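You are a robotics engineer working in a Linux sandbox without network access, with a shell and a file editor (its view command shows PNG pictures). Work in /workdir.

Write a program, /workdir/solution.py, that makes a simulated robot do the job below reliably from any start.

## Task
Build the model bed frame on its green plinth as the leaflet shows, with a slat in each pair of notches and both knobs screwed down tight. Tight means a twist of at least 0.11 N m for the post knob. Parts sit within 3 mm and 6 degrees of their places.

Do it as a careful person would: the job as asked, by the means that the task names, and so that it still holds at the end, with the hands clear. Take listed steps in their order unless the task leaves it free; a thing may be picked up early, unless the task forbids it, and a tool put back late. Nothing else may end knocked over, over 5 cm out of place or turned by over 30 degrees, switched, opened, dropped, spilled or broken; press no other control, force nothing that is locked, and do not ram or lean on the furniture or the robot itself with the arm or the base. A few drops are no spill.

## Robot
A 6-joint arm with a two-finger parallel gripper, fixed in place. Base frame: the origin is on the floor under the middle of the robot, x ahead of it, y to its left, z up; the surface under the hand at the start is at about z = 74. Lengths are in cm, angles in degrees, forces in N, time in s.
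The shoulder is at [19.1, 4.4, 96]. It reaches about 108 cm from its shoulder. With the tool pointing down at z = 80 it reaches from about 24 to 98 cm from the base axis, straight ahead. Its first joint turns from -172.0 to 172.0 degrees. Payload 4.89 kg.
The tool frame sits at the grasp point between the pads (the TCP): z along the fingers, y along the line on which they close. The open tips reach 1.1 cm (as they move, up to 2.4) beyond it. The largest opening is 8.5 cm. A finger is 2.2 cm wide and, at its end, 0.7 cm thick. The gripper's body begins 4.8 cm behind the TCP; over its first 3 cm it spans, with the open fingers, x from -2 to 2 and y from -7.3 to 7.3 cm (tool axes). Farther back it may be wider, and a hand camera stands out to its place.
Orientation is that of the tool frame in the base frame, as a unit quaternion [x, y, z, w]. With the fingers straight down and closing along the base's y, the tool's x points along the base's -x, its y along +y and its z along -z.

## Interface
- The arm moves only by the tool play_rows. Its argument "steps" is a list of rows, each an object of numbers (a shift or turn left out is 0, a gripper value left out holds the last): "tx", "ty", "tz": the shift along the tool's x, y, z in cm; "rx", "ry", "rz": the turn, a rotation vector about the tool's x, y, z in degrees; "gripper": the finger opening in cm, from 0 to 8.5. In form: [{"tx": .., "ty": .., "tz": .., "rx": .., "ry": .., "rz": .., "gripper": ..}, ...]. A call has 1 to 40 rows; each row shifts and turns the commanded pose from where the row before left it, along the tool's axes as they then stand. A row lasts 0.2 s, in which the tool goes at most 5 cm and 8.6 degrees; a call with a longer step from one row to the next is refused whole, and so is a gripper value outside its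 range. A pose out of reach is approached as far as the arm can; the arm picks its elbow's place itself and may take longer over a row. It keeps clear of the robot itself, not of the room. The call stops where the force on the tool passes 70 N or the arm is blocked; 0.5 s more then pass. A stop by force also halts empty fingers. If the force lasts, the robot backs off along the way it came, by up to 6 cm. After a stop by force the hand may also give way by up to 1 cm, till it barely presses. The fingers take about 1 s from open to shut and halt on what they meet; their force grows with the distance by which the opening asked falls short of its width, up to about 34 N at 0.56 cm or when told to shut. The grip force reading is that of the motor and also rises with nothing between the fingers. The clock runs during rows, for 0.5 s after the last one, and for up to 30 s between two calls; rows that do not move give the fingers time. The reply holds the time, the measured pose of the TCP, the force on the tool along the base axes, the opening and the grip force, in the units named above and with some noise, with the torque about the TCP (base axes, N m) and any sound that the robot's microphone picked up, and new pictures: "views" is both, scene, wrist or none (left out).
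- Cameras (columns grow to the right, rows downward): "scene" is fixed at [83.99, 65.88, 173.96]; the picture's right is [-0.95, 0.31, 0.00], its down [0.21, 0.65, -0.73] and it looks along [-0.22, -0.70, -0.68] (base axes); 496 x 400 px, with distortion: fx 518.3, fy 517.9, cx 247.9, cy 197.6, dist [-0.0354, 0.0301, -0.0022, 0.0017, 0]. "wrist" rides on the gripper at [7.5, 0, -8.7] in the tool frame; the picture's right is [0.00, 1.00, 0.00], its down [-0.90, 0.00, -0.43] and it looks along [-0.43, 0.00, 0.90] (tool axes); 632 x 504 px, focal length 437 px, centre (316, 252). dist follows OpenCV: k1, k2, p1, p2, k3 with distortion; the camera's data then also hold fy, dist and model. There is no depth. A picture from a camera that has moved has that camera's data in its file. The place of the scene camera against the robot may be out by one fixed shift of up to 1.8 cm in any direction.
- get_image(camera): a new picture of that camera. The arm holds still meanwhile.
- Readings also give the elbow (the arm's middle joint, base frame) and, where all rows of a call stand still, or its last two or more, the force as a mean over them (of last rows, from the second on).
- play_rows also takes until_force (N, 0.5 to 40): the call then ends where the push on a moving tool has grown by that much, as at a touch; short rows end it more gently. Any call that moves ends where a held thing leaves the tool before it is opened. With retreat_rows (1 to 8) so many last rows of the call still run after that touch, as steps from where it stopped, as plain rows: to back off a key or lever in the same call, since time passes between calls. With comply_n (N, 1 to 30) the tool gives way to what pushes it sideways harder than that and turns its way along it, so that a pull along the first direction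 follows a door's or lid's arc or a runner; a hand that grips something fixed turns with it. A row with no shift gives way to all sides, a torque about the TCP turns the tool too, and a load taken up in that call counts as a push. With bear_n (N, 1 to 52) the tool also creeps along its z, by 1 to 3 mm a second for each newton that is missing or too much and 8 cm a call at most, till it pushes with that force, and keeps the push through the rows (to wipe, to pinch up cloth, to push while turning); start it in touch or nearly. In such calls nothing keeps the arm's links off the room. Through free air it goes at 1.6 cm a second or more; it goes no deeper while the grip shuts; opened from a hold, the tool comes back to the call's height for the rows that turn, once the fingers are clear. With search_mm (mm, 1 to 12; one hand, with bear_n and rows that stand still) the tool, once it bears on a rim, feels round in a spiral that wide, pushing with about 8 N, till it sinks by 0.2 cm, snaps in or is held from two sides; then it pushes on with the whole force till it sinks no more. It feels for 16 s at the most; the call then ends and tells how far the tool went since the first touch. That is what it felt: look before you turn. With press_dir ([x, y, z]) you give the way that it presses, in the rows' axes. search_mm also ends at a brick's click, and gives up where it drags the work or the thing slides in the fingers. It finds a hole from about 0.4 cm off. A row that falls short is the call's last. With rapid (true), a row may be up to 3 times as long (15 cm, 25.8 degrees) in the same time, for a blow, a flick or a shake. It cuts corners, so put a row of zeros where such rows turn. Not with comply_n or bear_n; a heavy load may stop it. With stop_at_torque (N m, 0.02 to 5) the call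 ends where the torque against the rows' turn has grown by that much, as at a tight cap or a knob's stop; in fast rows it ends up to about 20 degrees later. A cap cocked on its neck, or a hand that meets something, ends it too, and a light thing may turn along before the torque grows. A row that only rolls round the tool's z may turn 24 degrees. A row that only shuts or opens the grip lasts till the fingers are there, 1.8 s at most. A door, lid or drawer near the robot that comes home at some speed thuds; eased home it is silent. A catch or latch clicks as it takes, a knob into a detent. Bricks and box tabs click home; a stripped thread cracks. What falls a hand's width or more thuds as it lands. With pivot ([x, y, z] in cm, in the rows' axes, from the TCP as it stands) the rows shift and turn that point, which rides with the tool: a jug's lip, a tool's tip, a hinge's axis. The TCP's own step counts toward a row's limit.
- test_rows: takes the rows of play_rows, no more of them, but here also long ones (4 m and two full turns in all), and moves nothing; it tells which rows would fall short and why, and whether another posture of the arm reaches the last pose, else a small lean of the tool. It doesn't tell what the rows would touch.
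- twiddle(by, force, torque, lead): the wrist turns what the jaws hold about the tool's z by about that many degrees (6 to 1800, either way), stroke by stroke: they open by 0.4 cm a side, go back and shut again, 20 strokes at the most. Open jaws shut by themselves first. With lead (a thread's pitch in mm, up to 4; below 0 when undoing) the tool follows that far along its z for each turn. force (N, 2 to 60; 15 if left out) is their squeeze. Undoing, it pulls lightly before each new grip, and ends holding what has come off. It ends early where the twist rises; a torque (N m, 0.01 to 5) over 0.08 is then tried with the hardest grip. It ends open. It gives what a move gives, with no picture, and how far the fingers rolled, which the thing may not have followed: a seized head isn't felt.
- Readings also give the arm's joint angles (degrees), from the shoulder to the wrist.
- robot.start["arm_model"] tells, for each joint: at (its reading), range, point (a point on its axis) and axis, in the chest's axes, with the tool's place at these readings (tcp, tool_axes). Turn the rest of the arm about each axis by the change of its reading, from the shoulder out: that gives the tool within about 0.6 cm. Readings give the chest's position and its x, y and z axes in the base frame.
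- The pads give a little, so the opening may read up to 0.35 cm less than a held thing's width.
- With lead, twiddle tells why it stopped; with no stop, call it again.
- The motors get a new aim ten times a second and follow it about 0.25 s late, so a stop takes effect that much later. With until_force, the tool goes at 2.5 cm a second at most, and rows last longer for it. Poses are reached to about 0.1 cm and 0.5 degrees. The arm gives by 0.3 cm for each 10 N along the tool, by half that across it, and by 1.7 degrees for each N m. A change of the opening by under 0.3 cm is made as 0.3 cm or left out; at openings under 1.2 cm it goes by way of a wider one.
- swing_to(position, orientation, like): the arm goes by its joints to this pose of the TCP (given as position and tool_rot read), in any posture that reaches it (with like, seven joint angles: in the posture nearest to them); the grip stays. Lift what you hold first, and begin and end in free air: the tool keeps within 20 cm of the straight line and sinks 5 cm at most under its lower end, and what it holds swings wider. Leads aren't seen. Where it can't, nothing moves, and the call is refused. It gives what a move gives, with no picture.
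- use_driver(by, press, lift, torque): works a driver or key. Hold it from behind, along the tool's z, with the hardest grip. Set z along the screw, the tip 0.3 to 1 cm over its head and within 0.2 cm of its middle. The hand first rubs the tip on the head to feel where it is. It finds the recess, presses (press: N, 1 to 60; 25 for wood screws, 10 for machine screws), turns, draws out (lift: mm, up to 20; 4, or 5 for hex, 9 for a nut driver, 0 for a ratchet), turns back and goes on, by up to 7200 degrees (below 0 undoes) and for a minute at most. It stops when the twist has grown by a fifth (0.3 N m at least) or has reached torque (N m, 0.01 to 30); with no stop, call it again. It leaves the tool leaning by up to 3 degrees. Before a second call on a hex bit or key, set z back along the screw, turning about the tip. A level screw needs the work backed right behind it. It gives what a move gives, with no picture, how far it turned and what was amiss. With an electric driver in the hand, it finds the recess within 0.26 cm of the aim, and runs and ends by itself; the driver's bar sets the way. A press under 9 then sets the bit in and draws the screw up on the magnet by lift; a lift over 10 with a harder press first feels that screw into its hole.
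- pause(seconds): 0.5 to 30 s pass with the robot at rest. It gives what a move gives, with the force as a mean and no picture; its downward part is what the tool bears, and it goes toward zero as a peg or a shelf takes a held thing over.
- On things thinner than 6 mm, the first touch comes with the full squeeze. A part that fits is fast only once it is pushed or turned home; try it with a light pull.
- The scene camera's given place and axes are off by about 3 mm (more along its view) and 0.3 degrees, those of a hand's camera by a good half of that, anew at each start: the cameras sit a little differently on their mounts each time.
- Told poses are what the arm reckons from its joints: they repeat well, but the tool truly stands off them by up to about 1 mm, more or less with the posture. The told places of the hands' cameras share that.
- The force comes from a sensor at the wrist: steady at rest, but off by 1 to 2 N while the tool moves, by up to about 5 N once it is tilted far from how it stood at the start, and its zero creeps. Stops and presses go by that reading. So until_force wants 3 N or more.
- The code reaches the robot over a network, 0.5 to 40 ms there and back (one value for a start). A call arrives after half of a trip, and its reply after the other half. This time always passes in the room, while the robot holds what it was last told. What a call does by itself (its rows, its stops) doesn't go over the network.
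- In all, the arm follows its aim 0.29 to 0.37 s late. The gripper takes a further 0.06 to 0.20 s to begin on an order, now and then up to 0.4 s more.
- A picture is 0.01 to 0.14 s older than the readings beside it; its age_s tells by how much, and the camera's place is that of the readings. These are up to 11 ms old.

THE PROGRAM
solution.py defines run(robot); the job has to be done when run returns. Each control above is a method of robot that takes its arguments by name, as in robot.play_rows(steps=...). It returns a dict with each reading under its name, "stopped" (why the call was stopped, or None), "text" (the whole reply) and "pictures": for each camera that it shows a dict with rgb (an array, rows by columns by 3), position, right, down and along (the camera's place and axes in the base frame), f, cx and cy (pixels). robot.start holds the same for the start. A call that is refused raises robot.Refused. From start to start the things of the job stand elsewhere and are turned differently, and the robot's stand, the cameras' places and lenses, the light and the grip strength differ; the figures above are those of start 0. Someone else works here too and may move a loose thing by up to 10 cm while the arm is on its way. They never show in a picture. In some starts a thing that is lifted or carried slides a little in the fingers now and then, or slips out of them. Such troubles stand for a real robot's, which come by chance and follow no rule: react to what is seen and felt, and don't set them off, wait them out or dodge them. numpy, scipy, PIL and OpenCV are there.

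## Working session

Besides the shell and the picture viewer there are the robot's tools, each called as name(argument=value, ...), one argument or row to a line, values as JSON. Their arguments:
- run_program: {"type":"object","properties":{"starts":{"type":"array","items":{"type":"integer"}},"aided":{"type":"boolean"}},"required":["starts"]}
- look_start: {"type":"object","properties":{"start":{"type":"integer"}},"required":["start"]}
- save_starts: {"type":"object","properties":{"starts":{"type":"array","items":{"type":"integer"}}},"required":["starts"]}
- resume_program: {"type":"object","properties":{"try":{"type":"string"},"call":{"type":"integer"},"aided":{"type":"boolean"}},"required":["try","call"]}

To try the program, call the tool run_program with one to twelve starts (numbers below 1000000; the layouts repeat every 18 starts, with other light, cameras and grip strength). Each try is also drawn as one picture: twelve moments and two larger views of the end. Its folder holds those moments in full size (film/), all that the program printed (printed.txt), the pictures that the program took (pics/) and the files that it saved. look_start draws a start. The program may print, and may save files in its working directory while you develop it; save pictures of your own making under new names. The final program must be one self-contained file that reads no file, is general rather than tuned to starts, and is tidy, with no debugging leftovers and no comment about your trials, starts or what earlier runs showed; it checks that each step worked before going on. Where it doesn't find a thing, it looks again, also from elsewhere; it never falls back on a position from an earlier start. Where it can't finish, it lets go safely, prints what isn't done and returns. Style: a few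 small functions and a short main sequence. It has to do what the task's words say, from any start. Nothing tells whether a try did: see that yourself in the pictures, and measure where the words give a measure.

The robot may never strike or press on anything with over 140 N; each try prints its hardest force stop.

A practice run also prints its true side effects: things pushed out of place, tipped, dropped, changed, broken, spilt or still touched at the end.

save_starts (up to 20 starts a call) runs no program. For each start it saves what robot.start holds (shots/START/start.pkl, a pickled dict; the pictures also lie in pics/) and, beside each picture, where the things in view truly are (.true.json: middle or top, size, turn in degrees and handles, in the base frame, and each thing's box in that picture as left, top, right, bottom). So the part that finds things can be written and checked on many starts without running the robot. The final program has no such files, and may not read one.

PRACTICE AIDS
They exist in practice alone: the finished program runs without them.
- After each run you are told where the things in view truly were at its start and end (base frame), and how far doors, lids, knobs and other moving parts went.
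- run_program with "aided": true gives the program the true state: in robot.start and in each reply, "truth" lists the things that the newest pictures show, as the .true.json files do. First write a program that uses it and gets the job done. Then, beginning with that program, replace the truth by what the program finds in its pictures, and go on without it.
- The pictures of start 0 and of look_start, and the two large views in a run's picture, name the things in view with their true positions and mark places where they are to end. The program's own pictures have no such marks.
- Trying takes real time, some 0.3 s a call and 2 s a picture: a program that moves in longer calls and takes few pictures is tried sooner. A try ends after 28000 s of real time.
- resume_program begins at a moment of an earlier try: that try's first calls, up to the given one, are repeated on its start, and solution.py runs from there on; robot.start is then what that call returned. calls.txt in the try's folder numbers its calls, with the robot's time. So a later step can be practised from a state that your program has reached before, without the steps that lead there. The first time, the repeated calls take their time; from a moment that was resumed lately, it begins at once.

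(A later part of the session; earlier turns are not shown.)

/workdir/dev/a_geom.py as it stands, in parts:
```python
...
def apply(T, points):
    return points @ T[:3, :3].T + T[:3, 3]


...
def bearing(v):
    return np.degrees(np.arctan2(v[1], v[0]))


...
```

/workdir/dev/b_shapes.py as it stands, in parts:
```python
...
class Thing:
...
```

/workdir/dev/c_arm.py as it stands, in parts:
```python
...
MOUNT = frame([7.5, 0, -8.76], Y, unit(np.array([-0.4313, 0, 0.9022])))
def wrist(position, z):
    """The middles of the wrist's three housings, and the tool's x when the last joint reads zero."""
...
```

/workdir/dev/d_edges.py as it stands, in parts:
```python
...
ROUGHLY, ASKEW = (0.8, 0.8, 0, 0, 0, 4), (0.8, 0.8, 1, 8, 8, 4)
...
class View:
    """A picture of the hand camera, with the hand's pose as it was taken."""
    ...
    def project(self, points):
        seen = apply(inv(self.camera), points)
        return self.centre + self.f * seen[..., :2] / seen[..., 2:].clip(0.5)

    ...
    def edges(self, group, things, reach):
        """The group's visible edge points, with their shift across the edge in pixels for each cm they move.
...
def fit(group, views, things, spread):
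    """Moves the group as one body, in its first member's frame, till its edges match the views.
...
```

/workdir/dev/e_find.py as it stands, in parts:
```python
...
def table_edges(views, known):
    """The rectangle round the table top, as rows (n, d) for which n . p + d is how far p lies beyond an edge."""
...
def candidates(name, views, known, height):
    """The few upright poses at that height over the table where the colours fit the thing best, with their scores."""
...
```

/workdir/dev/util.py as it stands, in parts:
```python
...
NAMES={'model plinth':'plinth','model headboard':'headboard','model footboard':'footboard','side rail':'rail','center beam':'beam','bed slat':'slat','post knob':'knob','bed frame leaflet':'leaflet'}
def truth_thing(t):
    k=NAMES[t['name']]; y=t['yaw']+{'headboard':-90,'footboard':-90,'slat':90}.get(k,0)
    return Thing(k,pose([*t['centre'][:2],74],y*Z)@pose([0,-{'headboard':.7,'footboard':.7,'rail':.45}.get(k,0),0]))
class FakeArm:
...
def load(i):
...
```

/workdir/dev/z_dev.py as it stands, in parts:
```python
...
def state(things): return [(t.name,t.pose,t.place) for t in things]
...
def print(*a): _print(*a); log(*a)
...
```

```bash
cd /workdir; cat dev/d_edges.py dev/e_find.py
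```

```text
# ------------------------------------------------------------------ fixing things by their edges

ROUNDING = 0.09
# How far a thing may be from where it is thought to be: along and about its x, y and z.
ROUGHLY, ASKEW = (0.8, 0.8, 0, 0, 0, 4), (0.8, 0.8, 1, 8, 8, 4)
AS_GRIPPED, SLID = (0.3, 0.1, 0, 0, 0, 0.5), (1.5, 0.15, 1.5, 0, 8, 1)
WHOLE_BED, SEATED = (0.4, 0.4, 0.15, 0.2, 0.2, 1.5), (0.12, 0.12, 0, 0, 0, 0.5)
Edges = namedtuple("Edges", "points slopes weights contrast")


class View:
    """A picture of the hand camera, with the hand's pose as it was taken."""

    def __init__(self, picture, arm):
        self.arm, self.hand = arm, hand_boxes(arm.width)[4:] + [[-0.15], [0.15]]
        self.rgb = cv2.GaussianBlur(picture["rgb"].astype(np.float32), (0, 0), 0.7)
        self.f, self.centre = picture["f"], np.array([picture["cx"], picture["cy"]]) - 0.5
        self.tool = frame(picture["position"], picture["right"], picture["along"]) @ inv(MOUNT)
        self.tool[:3, 3] = arm.tool[:3, 3]

    @property
    def camera(self):
        return self.tool @ self.arm.mount

    @cached_property
    def shades(self):
        return shades_of(self)

    def project(self, points):
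        seen = apply(inv(self.camera), points)
        return self.centre + self.f * seen[..., :2] / seen[..., 2:].clip(0.5)

    def sees(self, points, things):
        """Whether each point lies in the picture, hidden by neither a thing nor the fingers."""
        pixels, eye = self.project(points), self.camera[:3, 3]
        clear = ((pixels > 4) & (pixels < np.array(self.rgb.shape[1::-1]) - 5)).all(1)
        for boxes, where in [(self.hand, self.tool)] + [(thing.boxes, thing.pose) for thing in things]:
            clear[clear] = ~hidden(boxes, apply(inv(where), eye), apply(inv(where), points[clear]))
        return clear

    def contrast(self, pixels, tangents, reach):
        """The change of colour along a line across each edge point, in steps of half a pixel."""
        lines = pixels[:, None] + np.arange(-reach - 0.5, reach + 0.6, 0.5)[:, None] * across(tangents)[:, None]
        colours = np.zeros(lines.shape[:2] + (3,))
        for offset in (-1.5, 0, 1.5) if len(pixels) else ():
            spots = (lines + offset * tangents[:, None]).astype(np.float32)
            colours += cv2.remap(self.rgb, spots, None, cv2.INTER_CUBIC, borderMode=cv2.BORDER_REPLICATE) / 3
        return norm(colours[:, 2:] - colours[:, :-2], axis=2)

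    def edges(self, group, things, reach):
        """The group's visible edge points, with their shift across the edge in pixels for each cm they move.
        A rounded edge shows where the line of sight grazes it; edges within the outline count for less."""
        edges = np.vstack([EDGES[thing.name] @ thing.pose[:3, :3].T + np.outer(X, thing.position) for thing in group])
        points, along, out = edges[self.sees(edges[:, 0], things)].transpose(1, 0, 2)
        side = unit(np.cross(along, points - self.camera[:3, 3]))
        grazing = (side * out).sum(1)[:, None]
        outline = abs(grazing) > 0.707
        points = points + ROUNDING * (np.where(outline, np.sign(grazing) * side, out) - 1.414 * out)
        pixels = self.project(points)
        tangents, *slopes = (100 * (self.project(points + 0.01 * way) - pixels) + 1e-9 for way in (along, X, Y, Z))
        weights = np.where(outline, 1, (0.6 - abs(grazing)).clip(0))[:, 0] * norm(tangents, axis=1).clip(0, 20) / 20
        slopes = (np.array(slopes) * across(unit(tangents))).sum(2).T
        return Edges(points, slopes, weights, self.contrast(pixels, unit(tangents), reach))


def across(tangents):
    return tangents[:, ::-1] * (1, -1)


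def joined(found):
    return Edges(*map(np.concatenate, zip(*found)))


def levers(where, edges):
    """Pixel shifts of edge points for each cm and degree that they move in the given frame."""
    slopes = edges.slopes @ where[:3, :3]
    return np.hstack([slopes, np.radians(np.cross(apply(inv(where), edges.points), slopes))])


def nearest_edges(contrast):
    """How many pixels off its line's middle each point's edge lies, and how distinct it is."""
    offsets = (np.arange(contrast.shape[1]) - contrast.shape[1] // 2)[1:-1] / 2
    before, here, after = contrast[:, :-2], contrast[:, 1:-1], contrast[:, 2:]
    peaks = here * (here > before) * (here >= after)
    best = np.arange(len(here)), (peaks * np.exp(-(offsets / offsets[-1]) ** 2)).argmax(1)
    fine = 0.25 * (before - after)[best] / (before - 2 * here + after)[best].clip(max=-1e-6)
    return offsets[best[1]] + fine.clip(-0.25, 0.25), np.interp(peaks[best], (3, 15), (0, 1))


def solve(J, edges, spread, moved, tolerance):
    """The small move that best lays the points on their nearest edges, held back by its expected spread;
    and the share of the points that it lays there."""
    offsets, distinct = nearest_edges(edges.contrast)
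    step, stiffness = np.zeros(J.shape[1]), 4 / np.square(spread)
    for _ in range(8):
        weights = edges.weights * distinct / (1 + ((J @ step - offsets) / tolerance) ** 2)
        step = np.linalg.solve(J.T @ (J * weights[:, None]) + np.diag(stiffness),
                               J.T @ (weights * offsets) - stiffness * moved)
    return step, np.average((abs(J @ step - offsets) < 1.2) * (distinct > 0.1), weights=edges.weights)


def search(J, edges, spread, moved):
    """The move within the spread that lays most edge points on edges of the picture."""
    some, dice = np.arange(len(J))[::len(J) // 600 + 1], np.random.default_rng(0)
    strength = edges.weights[:, None] * edges.contrast / (edges.contrast + 10)
    best, last = np.zeros(6), strength.shape[1] - 1
    for share in (1, 0.3, 1, 0.1, 1, 0.3, 0.1):
        tries = best + share * spread * dice.uniform(-1, 1, (1000, 6)) * (dice.random((1000, 6)) < 0.5)
        tries = np.vstack([best, tries.clip(-spread - moved, spread - moved)])
        columns = np.rint(2 * tries @ J[some].T + last / 2).astype(int).clip(0, last)
        best = tries[(strength[some, columns].sum(1) - norm((moved + tries) / spread, axis=1)).argmax()]
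    return best


def fit(group, views, things, spread):
    """Moves the group as one body, in its first member's frame, till its edges match the views.
    Returns the share of its visible edges that lie on edges of the pictures."""
    spread, moved, share = np.maximum(spread, 1e-4), np.zeros(6), 0
    for reach in ([60, 30] if spread[:3].max() > 0.15 else []) + [4, 3, 2]:
        edges, anchor = joined(view.edges(group, things, reach) for view in views), group[0].pose
        if edges.weights.sum() < 5:
            return 0
        if reach > 4:
            step = search(levers(anchor, edges), edges, spread, moved)
        else:
            step, share = solve(levers(anchor, edges), edges, spread, moved, reach / 4)
        moved += step
        for thing in group:
            thing.pose = anchor @ pose(step[:3], step[3:]) @ inv(anchor) @ thing.pose
    return share


def fit_either(part, views, things, near, far, doubt):
    """Fits the part near its pose, or farther off where that matches better by more than the doubt."""
    before = part.pose
    share, close = fit([part], views, things, near), part.pose
    part.pose = before
    if (better := fit([part], views, things, far)) > share + doubt:
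        return better
    part.pose = close
    return share


def calibrate(arm, plinth, views):
    """Finds how the camera sits on its mount from views all round the plinth."""
    spread, moved = np.array([0.1, 0.1, 0.13, 0.015, 0.015, 0.015, 1, 1, 1e-4, 1e-4, 1e-4, 1]), np.zeros(12)
    for reach in (8, 6, 4, 3, 2):
        found = [view.edges([plinth], [plinth], reach) for view in views]
        J = np.vstack([np.hstack([-levers(view.camera, edges), levers(plinth.pose, edges)])
                       for view, edges in zip(views, found)])
        step, share = solve(J, joined(found), spread, moved, reach / 3)
        moved += step
        arm.mount = arm.mount @ pose(step[:3], step[3:6])
        plinth.pose = plinth.pose @ pose(step[6:9], step[9:])
    return share


# ------------------------------------------------------------------ finding things by their colours

# Red over green, green over blue and brightness as logarithms against the table's, and how much they vary.
SHADES = {
    "table": ((0, 0, -0.1), (0.035, 0.05, 0.3)), "green": ((-0.29, 0.02, -0.75), (0.07, 0.07, 0.3)),
    "walnut": ((0.31, 0.27, -1.1), (0.08, 0.13, 0.5)), "pine": ((0.12, 0.25, -0.25), (0.04, 0.08, 0.3)),
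    "steel": ((-0.05, -0.1, 0), (0.035, 0.05, 0.3)), "brass": ((0.27, 1.1, -0.6), (0.1, 0.45, 0.4)),
    "dark": ((0.05, 0.1, -1.7), (0.1, 0.25, 0.4)), "blue": ((-0.22, -0.28, -0.3), (0.07, 0.08, 0.4)),
}
COLOURS = {"plinth": "green", "leaflet": "green walnut pine dark", "headboard": "walnut", "footboard": "walnut",
           "rail": "walnut", "beam": "steel", "slat": "pine", "knob": "brass"}
DRAWINGS = np.array([box(around(x, 3.6), 10, around(z, 2.2)) for x, z in product((-13.5, 0, 13.5), (4.3, 11.7, 19.3))])
CELL, CORNER, CELLS, MARGIN = 0.5, np.array([-10, -120, TABLE + 0.5]), 300, 56


def shades_of(view):
    """How likely each pixel is to show each shade. The table's tint is taken from the pixel's surroundings."""
    red, green, blue = np.log(view.rgb + 4).transpose(2, 0, 1)
    tint = np.dstack([red - green, green - blue, green])
    pale = (norm(tint[..., :2] - (0.04, 0.13), axis=2) < 0.2) & (green > np.percentile(green, 90) - 0.6)
    tint -= np.median(tint[pale], 0) if pale.any() else 0
    plain = np.float32(norm(tint / (0.09, 0.16, 0.8), axis=2) < 1)[..., None]
    tint -= cv2.blur(tint * plain, (71, 71)) / (cv2.blur(plain, (71, 71))[..., None] + 0.05)
    odds = {name: (1 + (((tint - usual) / spread) ** 2).sum(2) / 6) ** -4 for name, (usual, spread) in SHADES.items()}
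    total = sum(odds.values())
    return {name: np.float32(odd / total) for name, odd in odds.items()}


def uncovered(view, things):
    """The pixels that show neither the hand nor one of the things."""
    free = np.ones(view.rgb.shape[:2], np.float32)
    for boxes, where in [(view.hand, view.tool)] + [(thing.boxes, thing.pose) for thing in things]:
        for low, high in boxes:
            corners = apply(where, np.array(list(product(*zip(low - 0.15, high + 0.15)))))
            cv2.fillConvexPoly(free, cv2.convexHull(np.int32(view.project(corners))), 0)
    return free


def evidence(views, colours, known, levels):
    """For each cell of a grid over the table, 1 cm a level: how much the views show the colours there."""
    total = np.zeros((len(levels), CELLS, CELLS, 2), np.float32)
    for view in views:
        free = uncovered(view, known)
        picture = np.dstack([sum(view.shades[name] for name in colours.split()) * free, free])
        lens = np.c_[view.f * X, view.f * Y, [*view.centre, 1]] @ inv(view.camera)[:3]
        for layer, level in zip(total, levels):
            grid = np.vstack([np.c_[CELL * X, CELL * Y, CORNER + level * Z], Z])
            layer += cv2.warpPerspective(picture, lens @ grid, (CELLS, CELLS), flags=cv2.WARP_INVERSE_MAP)
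    return total[..., 0] / (total[..., 1] + 0.2)


def table_edges(views, known):
    """The rectangle round the table top, as rows (n, d) for which n . p + d is how far p lies beyond an edge."""
    pale = np.uint8(evidence(views, "table", known, [-0.5])[0] > 0.6)
    patches = cv2.findContours(cv2.morphologyEx(pale, cv2.MORPH_OPEN, np.ones((5, 5))), cv2.RETR_EXTERNAL,
                               cv2.CHAIN_APPROX_SIMPLE)[0]
    patches = [patch for patch in patches if cv2.contourArea(patch) > 600]
    if not patches:
        raise Trouble("the table isn't in sight")
    corners = CORNER + CELL * cv2.approxPolyDP(cv2.convexHull(np.vstack(patches)), 2, True)[:, 0] @ [X, Y]
    longest = max(corners - np.roll(corners, 1, axis=0), key=norm)
    normals = np.array([heading(bearing(longest) + turn) for turn in (0, 90, 180, 270)])
    return np.c_[normals, -(corners @ normals.T).max(0)]


def beyond(edges, points):
    return points @ edges[:, :3].T + edges[:, 3]


@lru_cache
def template(name):
    """Points within a thing, which count for it if they show its colours, and points round it, which count against."""
    boxes = {"leaflet": DRAWINGS, "rail": BOXES["rail"][:1]}.get(name, BOXES[name])
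    low, high = boxes[:, 0].min(0) - 1.3 * (X + Y), boxes[:, 1].max(0) + 1.3 * (X + Y)
    points = np.random.default_rng(0).uniform(low, high, (20000, 3))
    points[:, 2] = np.floor(points[:, 2]) + 0.5
    if name == "leaflet":
        points[:, 1] = sheet(points[:, 2])
    gap = gaps(boxes, points)
    inner, outer = points[gap < -0.05][:120], points[(gap > 0.6) & (gap < 1.3)][:120]
    return np.vstack([inner, outer]), np.r_[np.full(len(inner), 1 / len(inner)), np.full(len(outer), -1 / len(outer))]


def candidates(name, views, known, height):
    """The few upright poses at that height over the table where the colours fit the thing best, with their scores."""
    points, weights = template(name)
    levels, level_of = np.unique(points[:, 2] - 0.5 + height, return_inverse=True)
    on_table = (beyond(table_edges(views, []), CORNER + CELL * np.indices((CELLS, CELLS)).T @ [X, Y]) < -1).all(2)
    volume = np.pad(evidence(views, COLOURS[name], known, levels) * on_table, [(0, 0)] + 2 * [(MARGIN, MARGIN)])
    yaws = np.arange(0, {"knob": 1, "plinth": 180, "beam": 180, "slat": 180}.get(name, 360), 4)
    scores = np.zeros((len(yaws), CELLS, CELLS), np.float32)
    for score, yaw in zip(scores, yaws):
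        cells = np.rint(apply(pose(turn=yaw * Z), points) / CELL).astype(int) + MARGIN
        for (i, j, _), level, weight in zip(cells, level_of, np.float32(weights)):
            score += weight * volume[level, j:j + CELLS, i:i + CELLS]
    for _ in range(4):
        k, j, i = np.unravel_index(scores.argmax(), scores.shape)
        yield scores[k, j, i], pose(CORNER + (CELL * i, CELL * j, height - 0.5), yaws[k] * Z)
        scores[np.cos(np.radians(yaws - yaws[k])) > 0.9, max(j - 4, 0):j + 5, max(i - 4, 0):i + 5] = 0


def find(name, views, known, heights=(0,)):
    """The thing of that name which the views show best besides the known ones, or None.
    The first known thing is the plinth, which doesn't hide what lies higher than the table."""
    for height in heights:
        found = []
        for score, where in candidates(name, views, known[bool(height):], height):
            thing, spread = Thing(name, where), ASKEW if height else ROUGHLY
            share = 1 if name == "leaflet" else fit([thing], views, known + [thing], spread)
            if score > 0.2 and share > 0.6:
                found.append((score + share, thing))
        if found:
            return max(found, key=lambda pair: pair[0])[1]
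    return None
```

```bash
cd /workdir; cat dev/f_plan.py dev/g_hand.py dev/h_main.py
```

```text
# ------------------------------------------------------------------ planning

# Where a part is gripped: its middle and width across the jaws, the height of the finger tips, the best
# and the widest offset toward the camera's end; then what carries it, and how deep it is let down there.
Kind = namedtuple("Kind", "middle width tips offset span carrier depth")
KINDS = {
    "headboard": Kind(0, 0.8, 9.0, 3, 5, "plinth", 0.8),
    "footboard": Kind(0, 0.8, 4.3, 3, 5, "plinth", 0.8),
    "rail": Kind(0.45, 1.7, 0.4, 0, 9, "board", 4.2),
    "beam": Kind(0, 1.2, 0.3, 4.5, 7.5, "board", 4.2),
    "slat": Kind(0, 1.6, 0.2, 1, 6.5, "rail", 1.8),
    "knob": Kind(0, 2.5, 0.9, 0, 0, "headboard", 0.5),
}
THREAD, TIGHT = 0.6, 0.17
STEPS = [("headboard", pose((-12.5, 0, 1), -90 * Z)), ("footboard", pose((12.5, 0, 1), 90 * Z)),
         ("rail", pose((0, -8, 4))), ("rail", pose((0, 8, 4), 180 * Z)), ("beam", pose((0, 0, 3.6))),
         *[("slat", pose((x, 0, 5.2), 90 * Z)) for x in NOTCHES],
         *[("knob", pose((-12.5, 8 * side, 13.5 + THREAD))) for side in SIDES]]
Plan = namedtuple("Plan", "pick grasp goal")


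@lru_cache
def grasps(name):
    """Ways to hold a part: the cost, and the tool's pose in the part's frame before and after the jaws shut.
    The two differ where the hand leans across the part, which the pads then turn in line with them."""
    kind, found = KINDS[name], []
    offsets = [x for x in kind.offset + 1.5 * np.arange(-8, 8) if abs(x) <= kind.span]
    yaws, leans = (range(0, 360, 30), [0]) if name == "knob" else ((0, 180), (0, -7, 7, -14, 14))
    for yaw, offset, tilt, lean in product(yaws, offsets, range(-42, 43, 6), leans):
        height = kind.tips + np.radians(1.1 * abs(tilt) + (kind.width / 2 + 0.8) * abs(lean))
        tips = pose((0, kind.middle, height))
        hand = pointing_down(0 * Z, yaw) @ pose(offset * X, tilt * Y) @ pose(-2.4 * Z)
        cost = abs(tilt) / 8 + abs(offset - kind.offset) / 2 + abs(lean) / 1.5
        found.append((cost, tips @ pose(turn=lean * X) @ hand, tips @ hand))
    return found


def stances(name, seat):
    """The poses in which a part may be let go on its seat, each with its cost.
    A slat may lean with one edge in the notches, to keep the hand off the headboard."""
    yaws = {"knob": range(0, 360, 30), "slat": (0, 180), "beam": (0, 180)}.get(name, [0])
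    found = [(0, seat)]
    for side, lean in product(SIDES, (12, 15, 18, 21) if name == "slat" else ()):
        found.append((lean / 2, seat @ pose((0, 0.72 * side, 0.2), -lean * side * X) @ pose(-0.8 * side * Y)))
    return [(cost, stance @ pose(turn=yaw * Z)) for (cost, stance), yaw in product(found, yaws)]


def strain(bench, part, T, opening):
    """What it costs to have the tool here at work on the part; infinite where it can't be."""
    others, hand = bench.besides(part), hand_skin(opening)
    if not (reachable(T) and reachable(raised(T, 2))) or apply(T, hand)[:, 2].min() < TABLE:
        return np.inf
    gap = room_for(T, opening, others)
    if gap < 0.15 or room_for(raised(T, 4), opening, others) < 0.15 or overhang(T, hand, bench.walls).any():
        return np.inf
    return max(0, 1 - gap) + max(0, abs(roll_of(T)) - 130) / 80 + max(0, stretch(T) - ARM + 2.5)


def plan(bench, part, goals):
    """The cheapest way to take the part where it is and bring it to one of its goals, or None."""
    width, best, limit = KINDS[part.name].width, None, np.inf
    for cost, pick, grasp in sorted(grasps(part.name), key=lambda way: way[0]):
        if cost < limit:
            cost += strain(bench, part, part.pose @ pick, width + 1.2)
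        for extra, goal in goals:
            if cost + extra < limit:
                total = cost + extra + strain(bench, part, goal @ grasp, width + 0.5)
                if total < limit:
                    best, limit = Plan(pick, grasp, goal), total
    return best


def free_spots(bench, part):
    """Poses on the table, well within reach, where the part would have room all round; each with its cost."""
    spots = []
    for radius, azimuth, turn in product(range(55, 86, 6), range(-90, 30, 5), (0, 90, 180, 270)):
        spot = pose(radius * heading(azimuth) + TABLE * Z, (azimuth + turn) * Z)
        points = apply(spot, skin(part.boxes, 2))
        if beyond(bench.table, points).max() < -5 and (gap := clearance(points, bench.besides(part), 7)) > 2.5:
            spots.append((7 - gap + norm(spot[:3, 3] - part.position) / 15, spot))
    return sorted(spots, key=lambda spot: spot[0])[:24]


# ------------------------------------------------------------------ the work bench

class Bench:
    """The arm, and what it knows of the things round it. The plinth comes first in the bed."""

    def __init__(self, robot):
        self.arm, self.bed, self.loose, self.fixed = Arm(robot), [], [], []
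        self.held, self.grip = None, np.eye(4)
        self.table = self.walls = np.zeros((0, 4))

    @property
    def things(self):
        return self.bed + self.loose + self.fixed

    def besides(self, part):
        return [thing for thing in self.things if thing is not part]

    def hold(self, part):
        self.held, self.grip = part, inv(self.arm.tool) @ part.pose

    def carry(self, way, **options):
        """Moves the arm and the part that it holds; returns whether they touched something."""
        stopped, part = self.arm.follow(way, **options), self.held
        if part:
            part.pose = self.arm.tool @ self.grip
            if self.arm.width < KINDS[part.name].width - 0.5 or "left the tool" in (stopped or ""):
                self.held = None
                self.loose.remove(part)
                raise Trouble(f"the {part.name} slipped out")
        if stopped and not options:
            raise Trouble(f"the arm was stopped: {stopped}")
        return bool(stopped)

    def move(self, *goals, step=2.5, **options):
        return self.carry(through([self.arm.tool, *goals], step), **options)

    def load(self):
        return apply(self.grip, skin(self.held.boxes)) if self.held else np.zeros((1, 3))

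    def within_bounds(self, T):
        """The pose, shifted off the walls and into reach."""
        points = np.vstack([hand_skin(round(self.arm.width, 1)), self.load()])
        return drawn_in(pose(-overhang(T, points, self.walls) @ self.walls[:, :3]) @ T)

    def lift_for(self, T):
        """By how much a pose has to be raised for the hand and its load to pass over everything."""
        others, opening, load = self.besides(self.held), round(self.arm.width, 1), self.load()
        for lift in range(45):
            above = self.within_bounds(raised(T, lift))
            if clearance(apply(above, load), others, room_for(above, opening, others)) > (1.2 if self.held else 2):
                return lift
        raise Trouble("there is no clear way")

    def travel(self, goal):
        """Goes to the goal over what is in the way; a load is carried no higher than it takes."""
        level = (min if self.held else max)(self.arm.tool[2, 3], goal[2, 3])
        start, end = (raised(T, level - T[2, 3]) for T in (self.arm.tool, goal))
        line = [start] + between(start, end, 2.5)
        lifts, count = np.array([self.lift_for(T) for T in line]), np.arange(len(line))
        lifts = (lifts - 1.5 * (abs(count - count[:, None]) - 2).clip(0)).max(1)
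        way = [self.within_bounds(raised(T, lift)) for T, lift in zip(line, lifts)]
        self.move(way[0], *way, way[-1], goal, step=3)

    def look_from(self, T):
        self.travel(self.within_bounds(raised(T, self.lift_for(T))))
        return self.arm.look()

    def seat(self, name, place):
        """Where a part belongs, as the things that carry its two ends really stand."""
        ends = []
        for end in SIDES:
            point = apply(place, end * X * BOXES[name][:, 1, 0].max())
            carrier = min((thing for thing in self.bed if KINDS[name].carrier in thing.name),
                          key=lambda thing: norm(thing.place[:3, 3] - point))
            ends.append(apply(carrier.pose @ inv(carrier.place), point))
        return pose(np.mean(ends, 0), bearing(ends[1] - ends[0]) * Z)

    def watch_bed(self, views):
        if fit(self.bed, views, self.things, WHOLE_BED) < 0.45:
            raise Trouble("the bed isn't where it was")


# ------------------------------------------------------------------ looking round

def find_plinth(bench):
    """Looks for the plinth from high over the table. A bed that has been moved follows it."""
    high, views = np.r_[bench.arm.tool[:2, 3], TABLE + 42], []
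    bench.travel(bench.within_bounds(pointing_down(high, bearing(high))))
    bench.arm.grip(8.5)
    for turns in ((0, -60, 60), (120, 170, -120)):
        views += [bench.look_from(pointing_down(high, bearing(high) + turn)) for turn in turns]
        if plinth := find("plinth", views, []):
            bench.bed = bench.bed or [plinth]
            was = inv(bench.bed[0].pose)
            change = max((plinth.pose @ pose(turn=yaw * Z) @ was for yaw in (0, 180)), key=np.trace)
            for thing in bench.bed:
                thing.pose = change @ thing.pose
            return
    raise Trouble("the plinth isn't in sight")


def map_table(bench, turn):
    """Looks round from over the plinth, for the camera's mount, the leaflet, the table's edges and the walls."""
    arm, plinth = bench.arm, bench.bed[0]
    ahead = bearing(plinth.position) + turn
    views = [bench.look_from(pointing_down(plinth.position + 42 * Z, ahead + yaw) @ pose(turn=-18 * Y))
             for yaw in (-80, 0, 80)]
    close = [bench.look_from(pointing_down(plinth.position + height * Z, ahead + yaw))
             for yaw, height in ((125, 24), (35, 20), (-55, 24), (-145, 20))]
    if len(bench.bed) == 1 and calibrate(arm, plinth, close) < 0.8:
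        raise Trouble("the plinth isn't where it was")
    bench.watch_bed(close)
    bench.fixed = [find("leaflet", views + close, bench.bed)]
    if None in bench.fixed:
        bench.fixed = []
        raise Trouble("the leaflet isn't in sight")
    bench.table = table_edges(views + close, bench.fixed)
    bench.walls = bench.table[beyond(bench.table, BASE) < 0] - (0, 0, 0, 1)
    return views + close


def find_parts(bench, views, turn):
    """Looks along the table, and brings the list of loose parts up to date; returns whether all are there."""
    front = max(bench.table, key=lambda edge: beyond(edge[None], BASE)[0])
    middle = bench.bed[0].position - front[:3] * (beyond(front[None], bench.bed[0].position) + 12) + 38 * Z
    for along in (-36, -14, 14, 36):
        views.append(bench.look_from(pointing_down(middle + along * np.cross(front[:3], Z), bearing(-front) + turn)))
    bench.loose = [part for part in bench.loose if fit([part], views, bench.things, ROUGHLY) > 0.7]
    for name, count in Counter(name for name, _ in STEPS).items():
        for _ in range(count - sum(thing.name == name for thing in bench.things)):
            if part := find(name, views, bench.things, (0, 1.5, 6.5)):
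                bench.loose.append(part)
    return len(bench.bed + bench.loose) > len(STEPS)


def survey(bench):
    """Finds everything afresh; where a part is missing, it looks again from other sides."""
    find_plinth(bench)
    views = map_table(bench, 0)
    for turn in (0, 50, -50):
        if find_parts(bench, views, turn):
            return


# ------------------------------------------------------------------ handling

def take(bench, part, goals):
    """Looks at the part from close by, grips it for the way to one of its goals and lifts it a little."""
    arm, width = bench.arm, KINDS[part.name].width
    arm.grip(width + 1.2)
    view = bench.look_from(raised(part.pose @ plan(bench, part, goals).pick, 11))
    if fit([part], [view], bench.things, ROUGHLY) < 0.5 or not (way := plan(bench, part, goals)):
        raise Trouble(f"the {part.name} isn't where it was")
    pick = part.pose @ way.pick
    bench.travel(raised(pick, 4))
    if bench.move(pick, step=0.5, until_force=5):
        raise Trouble(f"the fingers met something at the {part.name}")
    slack = (inv(pick) @ arm.tool)[:3, 3] * (1, 0, 1)
    arm.grip(0)
    if abs(arm.width - width + 0.1) > 0.35:
        raise Trouble(f"the {part.name} isn't in the fingers")
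    part.pose = arm.tool @ inv(way.grasp @ pose(slack))
    bench.hold(part)
    bench.move(raised(arm.tool, 1.5), step=1)
    return way


def line_up(bench, place, stance, attempt):
    """Carries the part over its seat and lines it up by sight; returns the height that it has to reach."""
    arm, part = bench.arm, bench.held
    kind, aside = KINDS[part.name], bench.bed[0].pose[:3, :3] @ ((0.8, 0, 0), (1.2, 0.6, 0.6), (0.5, -0.6, 1))[attempt]
    bench.travel(pose(aside + (kind.depth + 1.5) * Z) @ bench.seat(part.name, place) @ stance @ inv(bench.grip))
    view = arm.look()
    if fit_either(part, [view], bench.things, AS_GRIPPED, SLID, 0.03 if attempt else 0.12) < 0.4:
        raise Trouble(f"the {part.name} has shifted in the fingers")
    bench.hold(part)
    bench.watch_bed([view])
    goal = bench.seat(part.name, place) @ stance
    if strain(bench, part, goal @ inv(bench.grip), kind.width + 0.3) == np.inf:
        raise Trouble(f"the {part.name} can't be put in as it is held")
    gate = raised(goal, kind.depth + 0.5) @ inv(bench.grip)
    bench.move(gate, step=1)
    arm.settle(gate)
    return goal[2, 3]


def let_down(bench, height):
    """Lowers the part till it bears, and on a rim feels round for the opening; returns whether it went in."""
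    arm, part = bench.arm, bench.held
    bench.move(raised(arm.tool, height - 0.4 - (arm.tool @ bench.grip)[2, 3]), step=0.2, until_force=7)
    for radius in (0.12, 0.22):
        if part.position[2] > height + 0.25:
            circle = [pose(radius * heading(a)) @ arm.tool for a in range(0, 361, 45)] + [arm.tool] * 3
            bench.carry(circle, bear_n=5, press_dir=list(-arm.tool[2, :3]))
    return part.position[2] < height + 0.25


def let_go(bench):
    """Opens the fingers a little and draws them off upward."""
    arm = bench.arm
    arm.grip(min(arm.width + 0.6, 8.5))
    bench.held = None
    bench.move(drawn_in(raised(arm.tool, 2)), drawn_in(raised(arm.tool, 7)), step=2)


def set_down(bench, spot):
    part = bench.held
    bench.travel(raised(spot, 1.5) @ inv(bench.grip))
    bench.move(raised(spot, -1) @ inv(bench.grip), step=0.15, until_force=3)
    let_go(bench)
    part.pose = pose([*part.position[:2], TABLE], bearing(part.pose[:3, 0]) * Z)


def choose(bench, name, goals):
    """The nearest loose part of that name which can go straight to a goal; else one is first brought nearer."""
    parts = sorted((part for part in bench.loose if part.name == name), key=lambda part: norm(part.position))
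    for part in parts:
        if plan(bench, part, goals):
            return part
    for part in parts:
        if plan(bench, part, spots := free_spots(bench, part)):
            way = take(bench, part, spots)
            set_down(bench, way.goal)
            if plan(bench, part, goals):
                return part
    raise Trouble(f"no {name} is in sight that can be put in")


def put_in(bench, name, place):
    """Takes a part of that name and leaves it on its seat."""
    seat = bench.seat(name, place)
    part = choose(bench, name, stances(name, seat))
    stance = inv(seat) @ take(bench, part, stances(name, seat)).goal
    if not any(let_down(bench, line_up(bench, place, stance, attempt)) for attempt in range(3)):
        raise Trouble(f"the {name} doesn't go in")
    let_go(bench)
    return part


def tighten(bench, knob, place):
    """Turns the knob down its thread till the twist holds at the set torque."""
    arm, ahead = bench.arm, bearing(knob.position)
    arm.grip(3.6)
    view = bench.look_from(pointing_down(knob.position + 12 * Z, ahead))
    bench.watch_bed([view])
    if fit([knob], [view], bench.things, ROUGHLY) < 0.45 or not sits(knob, bench.seat("knob", place)):
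        raise Trouble("the knob isn't on its stud")
    above = pointing_down(bench.seat("knob", place)[:3, 3] + 6.3 * Z, ahead)
    bench.move(above)
    arm.settle(above)
    if bench.move(raised(arm.tool, -3), step=0.4, until_force=5):
        raise Trouble("the fingers met something at the knob")
    for _ in range(6):
        stopped = arm.read(arm.robot.twiddle(by=1200, force=15, torque=TIGHT, lead=1))
        if "torque asked for" in (stopped or "") and arm.reply["fingers rolled"] < 15:
            return let_go(bench)
    raise Trouble("the knob doesn't get tight")


def sits(part, seat):
    """Whether the part is over its seat, with no corner higher than it should be."""
    tops = [apply(where, skin(part.boxes, 30))[:, 2] for where in (part.pose, seat)]
    return norm((part.pose - seat)[:2, 3]) < 0.5 and (tops[0] - tops[1]).max() < 0.3


def confirm(bench, part, place):
    """Checks from two sides that the part sits in its place, and notes how each part of the bed stands."""
    part.pose = bench.seat(part.name, place)
    views = [bench.look_from(pointing_down(part.position + 13 * Z, bearing(side * part.pose[:3, 1]))) for side in SIDES]
    bench.watch_bed(views)
    for thing in bench.bed:
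        fit([thing], views, bench.things, SEATED)
    seat = part.pose = bench.seat(part.name, place)
    if fit_either(part, views, bench.things, SEATED, ASKEW, 0.1) < 0.45 or not sits(part, seat):
        raise Trouble(f"the {part.name} doesn't sit in its place")


def free_hand(bench):
    """Sets down what the hand holds, and lifts the hand clear."""
    part = bench.held
    for _, spot in free_spots(bench, part) if part else ():
        if strain(bench, part, spot @ inv(bench.grip), KINDS[part.name].width + 0.5) < np.inf:
            return set_down(bench, spot)
    if part:
        bench.move(raised(bench.arm.tool, TABLE - 1 - part.position[2]), step=0.3, until_force=3)
    let_go(bench)


# ------------------------------------------------------------------ the job

def build(bench):
    """Does the leaflet's steps that are still to do. The head is the plinth's end nearer to the robot."""
    plinth = bench.bed[0]
    if len(bench.bed) == 1 and plinth.pose[:3, 0] @ (plinth.position - BASE) < 0:
        plinth.pose = plinth.pose @ pose(turn=180 * Z)
    for name, place in STEPS[len(bench.bed) - 1:]:
        there = [part for part in bench.loose if part.name == name and sits(part, bench.seat(name, place))]
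        part = there[0] if there else put_in(bench, name, place)
        if name == "knob":
            tighten(bench, part, place)
            place = raised(place, -THREAD)
        confirm(bench, part, place)
        part.place = place
        bench.loose.remove(part)
        bench.bed.append(part)


def run(robot):
    bench = Bench(robot)
    for _ in range(12):
        try:
            free_hand(bench)
            survey(bench)
            build(bench)
            break
        except (Trouble, robot.Refused) as trouble:
            print(f"Trouble: {trouble}.")
    with suppress(Trouble, robot.Refused):
        free_hand(bench)
    left = [name for name, _ in STEPS[len(bench.bed[1:]):]]
    print(f"Not done: {', '.join(left)}." if left else "The bed is built.")
```

```bash
cd /workdir; cat dev/z_dev.py dev/y_survey.py dev/util.py; for s in 17 9; do echo == $s; cat runs/019_start$s/log.txt; done
```

```text
import time, pickle, sys
np.set_printoptions(precision=2, suppress=True, linewidth=200)
NAMES={'model plinth':'plinth','model headboard':'headboard','model footboard':'footboard','side rail':'rail','center beam':'beam','bed slat':'slat','post knob':'knob','bed frame leaflet':'leaflet'}
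DEV=dict(truth=[],n=0,bench=None,looks=[],fits=[])
def log(*a,level=1):
    line=' '.join(str(x) for x in ('%6.1f'%DEV['bench'].arm.reply['time'] if DEV['bench'] else '',*a))
    open('log.txt','a').write(('  ' if level==1 else '# ')+line+'\n')
def diff(A,B):
    D=inv(A)@B; return '%s %s'%(D[:3,3],np.round(turn_of(D),1))
def against_truth(part):
    c=[t for t in DEV['truth'] if NAMES.get(t['name'])==part.name]
    if not c: return ''
    mid=apply(part.pose,part.hull.mean(0)[:,0]); t=min(c,key=lambda t:norm(t['centre']-mid))
    y=t['yaw']+{'headboard':-90,'footboard':-90,'slat':90}.get(part.name,0)
    return 'truth %s yaw %.1f tilt %s'%((t['centre']-mid)@part.pose[:3,:3],(y-bearing(part.pose[:3,0])+90)%180-90,t['tilt'])
class Spy:
    def __init__(s,robot): s.r=robot; s.start=robot.start; s.Refused=robot.Refused; DEV['truth']=robot.start.get('truth',[])
    def __getattr__(s,k):
        def call(**kw):
            o=getattr(s.r,k)(**kw)
            if k=='get_image': DEV['truth']=o.get('truth',[]); DEV['pic']={a:b for a,b in list(o['pictures'].values())[0].items() if a!='rgb'}
            if k=='twiddle': log('   twiddle',o['fingers rolled'],o['stopped'],o['position'],o['wrist_force'])
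            if k=='play_rows' and o['stopped'] and 'as much as was asked' not in o['stopped']: log('   STOP',o['position'],o['stopped'][:90])
            return o
        return call
def wrap(where,name,after=None,before=None):
    f=where[name] if isinstance(where,dict) else getattr(where,name)
    def g(*a,**k):
        c=before(*a,**k) if before else None
        r=f(*a,**k)
        if after: after(r,c,*a,**k)
        return r
    if isinstance(where,dict): where[name]=g
    else: setattr(where,name,g)
G=globals()
def state(things): return [(t.name,t.pose,t.place) for t in things]
def _init(r,c,b,robot): DEV['bench']=b
wrap(Bench,'__init__',_init)
def _look(v,c,arm):
    v.n=len(DEV['looks']); DEV['looks'].append(dict(pic=DEV['pic'],tool=arm.tool,width=arm.width,mount=arm.mount,truth=DEV['truth'],time=arm.reply['time'],why=[sys._getframe(k).f_code.co_name for k in (2,3,4)]))
wrap(Arm,'look',_look)
def _fit0(group,views,things,spread): return group[0].pose,state(things),[sys._getframe(k).f_code.co_name for k in (2,3,4)]
def _fit(q,c,group,views,things,spread):
    kind=[k for k in ('ROUGHLY','ASKEW','AS_GRIPPED','SLID','WHOLE_BED','SEATED') if G[k] is spread][0]
    DEV['fits'].append(dict(q=q,kind=kind,why=c[2],views=[v.n for v in views],things=c[1],group=[things.index(t) for t in group],after=group[0].pose,mount=DEV['bench'].arm.mount))
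    if c[2][0] not in ('find','confirm'):
        log('   fit',c[2][1] if c[2][0] in('watch_bed','fit_either') else c[2][0],group[0].name,kind,'v%d q%.2f'%(views[-1].n,q),diff(c[0],group[0].pose),against_truth(group[0]) if len(group)==1 and len(views)<3 else '',level=2)
wrap(G,'fit',_fit,_fit0)
wrap(G,'find',lambda r,c,name,views,*a: log('   find',name,'NONE' if r is None else '%s %.0f'%(r.position,bearing(r.pose[:3,0])),level=1 if r is None else 2))
wrap(G,'calibrate',lambda r,c,arm,*a: log('calibrate %.2f'%r,diff(MOUNT,arm.mount)))
wrap(G,'survey',lambda r,c,b: log('survey',len(b.bed),len(b.loose),(-b.table[:,3]).round(1)))
wrap(G,'put_in',None,lambda b,name,place: log(name))
wrap(G,'set_down',None,lambda b,spot: log('   SET DOWN',spot[:3,3]))
wrap(G,'let_down',lambda r,c,b,h: log('   down %.2f'%(b.held.position[2]-h),'' if r else 'NOT IN',level=2 if r else 1))
wrap(Bench,'carry',lambda r,c,b,way,**k: 'bear_n' in k and log('   WIGGLE %.2f'%(b.held.position[2]-c)),lambda b,way,**k: b.held and b.held.position[2])
_print=print
def print(*a): _print(*a); log(*a)
_run=run
def run(robot):
    t0=time.time()
    try: _run(Spy(robot))
    finally:
        log('real %.0f s'%(time.time()-t0)); pickle.dump((DEV['looks'],DEV['fits']),open('state.pkl','wb'))
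def build(bench): pass
import sys,pickle,glob,time,types
import numpy as np
np.set_printoptions(precision=3,suppress=True,linewidth=180)
def lib(*names):
    src=''.join(open(f).read() for f in sorted(glob.glob('/workdir/dev/[a-h]_*.py')))
    m=types.ModuleType('lib'); exec(compile(src,'lib','exec'),m.__dict__); return m
L=lib(); globals().update({k:v for k,v in L.__dict__.items() if not k.startswith('__')})
NAMES={'model plinth':'plinth','model headboard':'headboard','model footboard':'footboard','side rail':'rail','center beam':'beam','bed slat':'slat','post knob':'knob','bed frame leaflet':'leaflet'}
def truth_thing(t):
    k=NAMES[t['name']]; y=t['yaw']+{'headboard':-90,'footboard':-90,'slat':90}.get(k,0)
    return Thing(k,pose([*t['centre'][:2],74],y*Z)@pose([0,-{'headboard':.7,'footboard':.7,'rail':.45}.get(k,0),0]))
class FakeArm:
    def __init__(s): s.mount=MOUNT
def load(i):
    V=pickle.load(open(f'/workdir/data/survey{i}.pkl','rb')); arm=FakeArm(); views=[]
    for v in V:
        arm.tool,arm.width=v['tool'],v['width']; views.append(View(v['pic'],arm))
    tr=[]
    for v in V:
        for t in v['truth']:
            if not any(t['name']==u['name'] and t['centre']==u['centre'] for u in tr): tr.append(t)
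    return arm,views,[truth_thing(t) for t in tr]
def overlay(view,things,scale=1,blockers=None):
    im=cv2.resize(view.rgb[...,::-1].clip(0,255).astype(np.uint8),None,fx=scale,fy=scale,interpolation=cv2.INTER_CUBIC)
    for t in things:
        P=apply(t.pose,EDGES[t.name][:,0]); P=P[view.sees(P,blockers or things)]
        for u in (view.project(P)+.5)*scale-.5: im[int(round(u[1])),int(round(u[0]))]=(0,255,0)
    return im
== 17
#   16.3    find plinth [ 69.73 -40.16  74.  ] 46
    56.6 calibrate 1.00 [ 0.08  0.04 -0.19] [0. 0. 0.]
#   56.6    fit map_table plinth WHOLE_BED v9 q1.00 [-0. -0. -0.] [0.1 0.  0. ] 
#   56.6    find leaflet [ 93. -70.  74.] -132
#   81.9    find headboard [ 95.86 -34.42  74.  ] -45
#   81.9    find footboard [ 55.3  -56.04  74.  ] -46
#   81.9    find rail [ 83.08 -48.62  74.  ] 45
#   81.9    find rail [104.07 -16.91  74.  ] -11
#   81.9    find beam [ 49.2  -39.56  74.  ] 46
#   81.9    find slat [ 43.91 -82.51  74.  ] 20
#   81.9    find slat [ 53.35 -30.64  74.  ] 44
#   81.9    find slat [ 60.58 -68.17  74.  ] 139
#   81.9    find slat [ 55.42 -71.48  74.  ] 117
#   81.9    find slat [ 41.75 -57.11  74.  ] 152
#   81.9    find slat [ 35.06 -64.09  74.  ] 115
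#   81.9    find knob [ 82.17 -16.04  74.  ] 0
#   81.9    find knob [ 88.64 -23.17  74.  ] -0
    81.9 survey 1 13 [ 76.5 142.8  71.5 -40.7]
   112.0 Not done: headboard, footboard, rail, rail, beam, slat, slat, slat, slat, slat, slat, knob, knob.
   112.0 real 118 s
== 9
    16.9    find plinth NONE
#   39.6    find plinth [ 66.73 -30.49  74.  ] 42
    77.6 calibrate 1.00 [-0.02  0.14 -0.18] [-0.  0.  0.]
#   77.6    fit map_table plinth WHOLE_BED v12 q1.00 [-0.01  0.   -0.  ] [-0.1 -0.1  0. ] 
#   77.6    find leaflet [ 95. -57.  74.] -136
#  102.7    find headboard [93.12 -7.02 74.  ] 138
#  102.7    find footboard [ 53.53 -50.03  74.  ] -42
#  102.7    find rail [ 85.55 -16.83  74.  ] -47
#  102.7    find rail [101.95   2.63  74.  ] 94
#  102.7    find beam [ 61.41 -11.48  74.  ] 38
#  102.7    find slat [ 72.79 -46.43  74.  ] 34
#  102.7    find slat [ 56.64 -61.14  74.  ] 133
#  102.7    find slat [ 36.15 -52.85  74.  ] 151
#  102.7    find slat [ 46.51 -76.27  74.  ] 130
#  102.7    find slat [ 34.06 -59.76  74.  ] 139
#  102.7    find slat [ 39.34 -39.26  74.  ] 103
#  102.7    find knob [79.1  -0.42 74.  ] 0
#  102.7    find knob [73.86 -2.48 74.  ] 0
   102.7 survey 1 13 [ 31.6 117.9  88.1 -46.2]
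   131.2 Not done: headboard, footboard, rail, rail, beam, slat, slat, slat, slat, slat, slat, knob, knob.
   131.2 real 132 s
```

```bash
cd /workdir; ls runs/019_start9 runs/019_start9/pics | head -70; cat tmp/kload.py; python - <<'E'
import cv2,glob,numpy as np
f=sorted(glob.glob('/workdir/runs/019_start9/pics/*wrist.png'))
ims=[cv2.resize(cv2.imread(x),None,fx=.4,fy=.4,interpolation=cv2.INTER_AREA) for x in f][:20]
while len(ims)%5: ims.append(ims[0]*0)
cv2.imwrite('/workdir/tmp/m.png',np.vstack([np.hstack(ims[i:i+5]) for i in range(0,len(ims),5)]))
E
```

```text
runs/019_start9:
calls.txt
film
film.png
log.txt
pics
printed.txt
solution.py
state.pkl

runs/019_start9/pics:
000_scene.json
000_scene.png
000_wrist.json
000_wrist.png
007_wrist.json
007_wrist.png
010_wrist.json
010_wrist.png
013_wrist.json
013_wrist.png
016_wrist.json
016_wrist.png
020_wrist.json
020_wrist.png
023_wrist.json
023_wrist.png
026_wrist.json
026_wrist.png
029_wrist.json
029_wrist.png
032_wrist.json
032_wrist.png
034_wrist.json
034_wrist.png
037_wrist.json
037_wrist.png
039_wrist.json
039_wrist.png
042_wrist.json
042_wrist.png
046_wrist.json
046_wrist.png
048_wrist.json
048_wrist.png
051_wrist.json
051_wrist.png
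053_wrist.json
053_wrist.png
import sys; sys.path.insert(0,'/workdir/dev')
from util import *
import cv2
def kload(f):
    d=pickle.load(open(f,'rb')); arm=FakeArm(); arm.mount=d['mount']; arm.tool=d['tool']; arm.width=d['width']
    view=View(d['pic'],arm); things=[]
    for n,p,pl in d['things']:
        t=Thing(n,p); t.place=pl; things.append(t)
    return d,view,things,(things[d['part']] if d['part'] is not None else None)
def over(view,group,things,scale=2,crop=None):
    im=cv2.resize((255*(view.rgb[...,::-1].clip(0,255)/255)**.7).astype(np.uint8),None,fx=scale,fy=scale,interpolation=cv2.INTER_CUBIC)
    e=view.edges(group,things,2); P=(view.project(e.points)+.5)*scale-.5
    for u,w in zip(P,e.weights):
        if w>.05: cv2.circle(im,(int(round(u[0])),int(round(u[1]))),1,(0,255,0) if w>.6 else (255,128,0),-1)
    if crop:
        c=((view.project(apply(group[0].pose,group[0].hull.mean(0)[:,0]))*scale).astype(int)); im=cv2.copyMakeBorder(im,crop,crop,crop,crop,0)[c[1]:c[1]+2*crop,c[0]:c[0]+2*crop]
    return im
```

View /workdir/tmp/m.png

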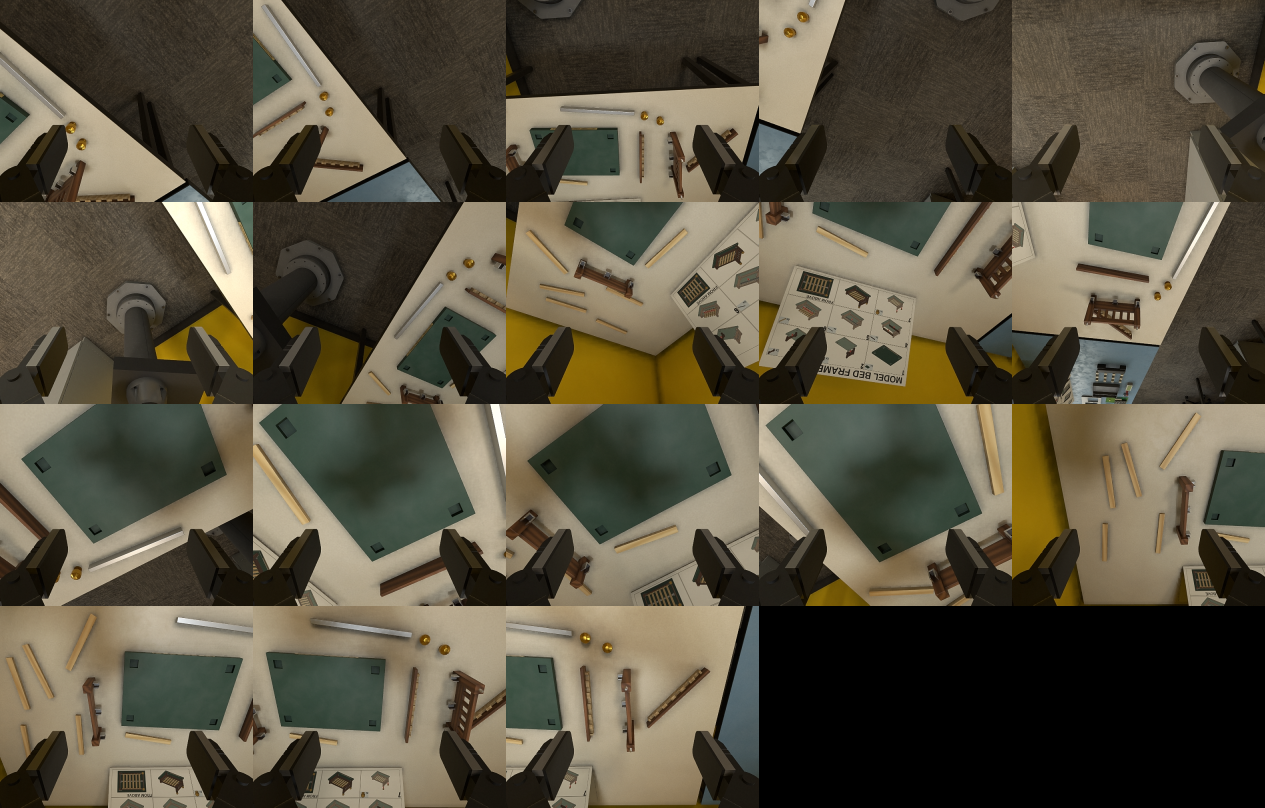

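```bash
cd /workdir; cat > dev/rl.py <<'E'
import sys; sys.path.insert(0,'/workdir/dev')
from util import *
import cv2
class Run:
    def __init__(s,name):
        s.dir=glob.glob('/workdir/runs/'+name)[0]
        s.looks,s.fits=pickle.load(open(s.dir+'/state.pkl','rb'))
        s.files=sorted(glob.glob(s.dir+'/pics/*_wrist.png'))[1:]
        s.arm=FakeArm(); s.arm.mount=s.looks[-1]['mount']; s.cache={}
    def view(s,i):
        if i not in s.cache:
            l=s.looks[i]; s.arm.tool,s.arm.width=l['tool'],l['width']
            s.cache[i]=View(dict(l['pic'],rgb=cv2.imread(s.files[i])[...,::-1]),s.arm)
        return s.cache[i]
    def views(s,why,upto=999): return [s.view(i) for i,l in enumerate(s.looks[:upto]) if set(why.split())&set(l['why'])]
    def truth(s,upto=20):
        tr=[]
        for l in s.looks[:upto]:
            for t in l['truth']:
                if t['name'] in NAMES and not any(t['name']==u['name'] and np.allclose(t['centre'],u['centre'],atol=.3) for u in tr): tr.append(t)
        return [truth_thing(t) for t in tr]
    def things(s,k):
        out=[]
        for n,p,pl in s.fits[k]['things']:
            t=Thing(n,p); t.place=pl; out.append(t)
        return out
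def over(view,group,things,scale=2,crop=None):
    im=cv2.resize((255*(view.rgb[...,::-1].clip(0,255)/255)**.7).astype(np.uint8),None,fx=scale,fy=scale,interpolation=cv2.INTER_CUBIC)
    e=view.edges(group,things,2); P=(view.project(e.points)+.5)*scale-.5
    for u,w in zip(P,e.weights):
        if w>.05: cv2.circle(im,(int(round(u[0])),int(round(u[1]))),1,(0,255,0) if w>.6 else (255,128,0),-1)
    if crop:
        c=((view.project(apply(group[0].pose,group[0].hull.mean(0)[:,0]))*scale).astype(int)); im=cv2.copyMakeBorder(im,crop,crop,crop,crop,0)[max(c[1],0):max(c[1],0)+2*crop,max(c[0],0):max(c[0],0)+2*crop]
    return im
def montage(ims,n,out='/workdir/tmp/m.png'):
    ims=list(ims)
    while len(ims)%n: ims.append(ims[0]*0)
    cv2.imwrite(out,np.vstack([np.hstack(ims[i:i+n]) for i in range(0,len(ims),n)]))
E
cat > tmp/e1.py <<'E'
import sys; sys.path.insert(0,'/workdir/dev')
from rl import *
r=Run('019_start9'); r.arm.mount=MOUNT
V=[r.view(i) for i in range(3)]
print([ (l['tool'][:3,3],l['why']) for l in r.looks[:3]])
print(table_edges(V,[]))
for sc,w in candidates('plinth',V,[],0):
    t=Thing('plinth',w); q=fit([t],V,[t],ROUGHLY); print(sc,w[:3,3],bearing(w[:3,0]),q,t.position)
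ims=[]
for v in V:
    s=v.shades; ims.append(np.hstack([v.rgb[...,::-1],255*np.dstack([s['table'],s['green'],s['walnut']])]).astype(np.uint8)[::2,::2])
montage(ims,2)
for f in sorted(glob.glob('/workdir/shots/*/start.pkl'),key=lambda f:int(f.split('/')[3]))[:18]:
    print(f.split('/')[3],pickle.load(open(f,'rb'))['position'],end='; ')
E
OMP_NUM_THREADS=1 python tmp/e1.py
```

```text
[(array([ 56.42,  11.3 , 115.97]), ['look_from', 'find_plinth', 'survey']), (array([ 56.41,  11.31, 116.07]), ['look_from', 'find_plinth', 'survey']), (array([ 56.41,  11.3 , 115.97]), ['look_from', 'find_plinth', 'survey'])]
[[ -0.707  -0.707   0.      0.354]
 [  0.707  -0.707   0.    -99.349]
 [  0.707   0.707   0.    -87.681]
 [ -0.707   0.707   0.     45.962]]
0.53826696 [ 76.  -28.5  74. ] 116.00000000000001 0.25615603563661715 [ 75.768 -28.239  74.   ]
0.5082188 [ 75. -30.  74.] 144.0 0.3643421917808802 [ 74.655 -29.941  74.   ]
0.5080228 [ 73.5 -26.   74. ] 112.0 0.21159285690654742 [ 74.144 -26.498  74.   ]
0.49004096 [ 73.  -28.5  74. ] 96.00000000000001 0.2198631041781853 [ 73.231 -28.639  74.   ]
0 [34.08, -41.31, 108.33]; 1 [40.13, -39.9, 101.48]; 2 [28.61, -39.68, 98.89]; 3 [30.75, -41.12, 101.59]; 4 [26.16, -46.28, 104.79]; 5 [59.7, -9.56, 108.66]; 6 [49.02, -7.63, 102.59]; 7 [41.07, -34.13, 106.56]; 8 [48.21, -28.29, 106.01]; 9 [56.39, 11.34, 102.89]; 10 [56.6, -5.88, 101.54]; 11 [58.59, 5.26, 100.13]; 12 [21.85, -39.75, 101.25]; 13 [26.02, -52.46, 99.98]; 14 [31.42, -38.85, 99.38]; 15 [55.67, 6.57, 101.42]; 16 [30.01, -41.9, 105.5]; 17 [58.44, -15.81, 101.31]; 
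```

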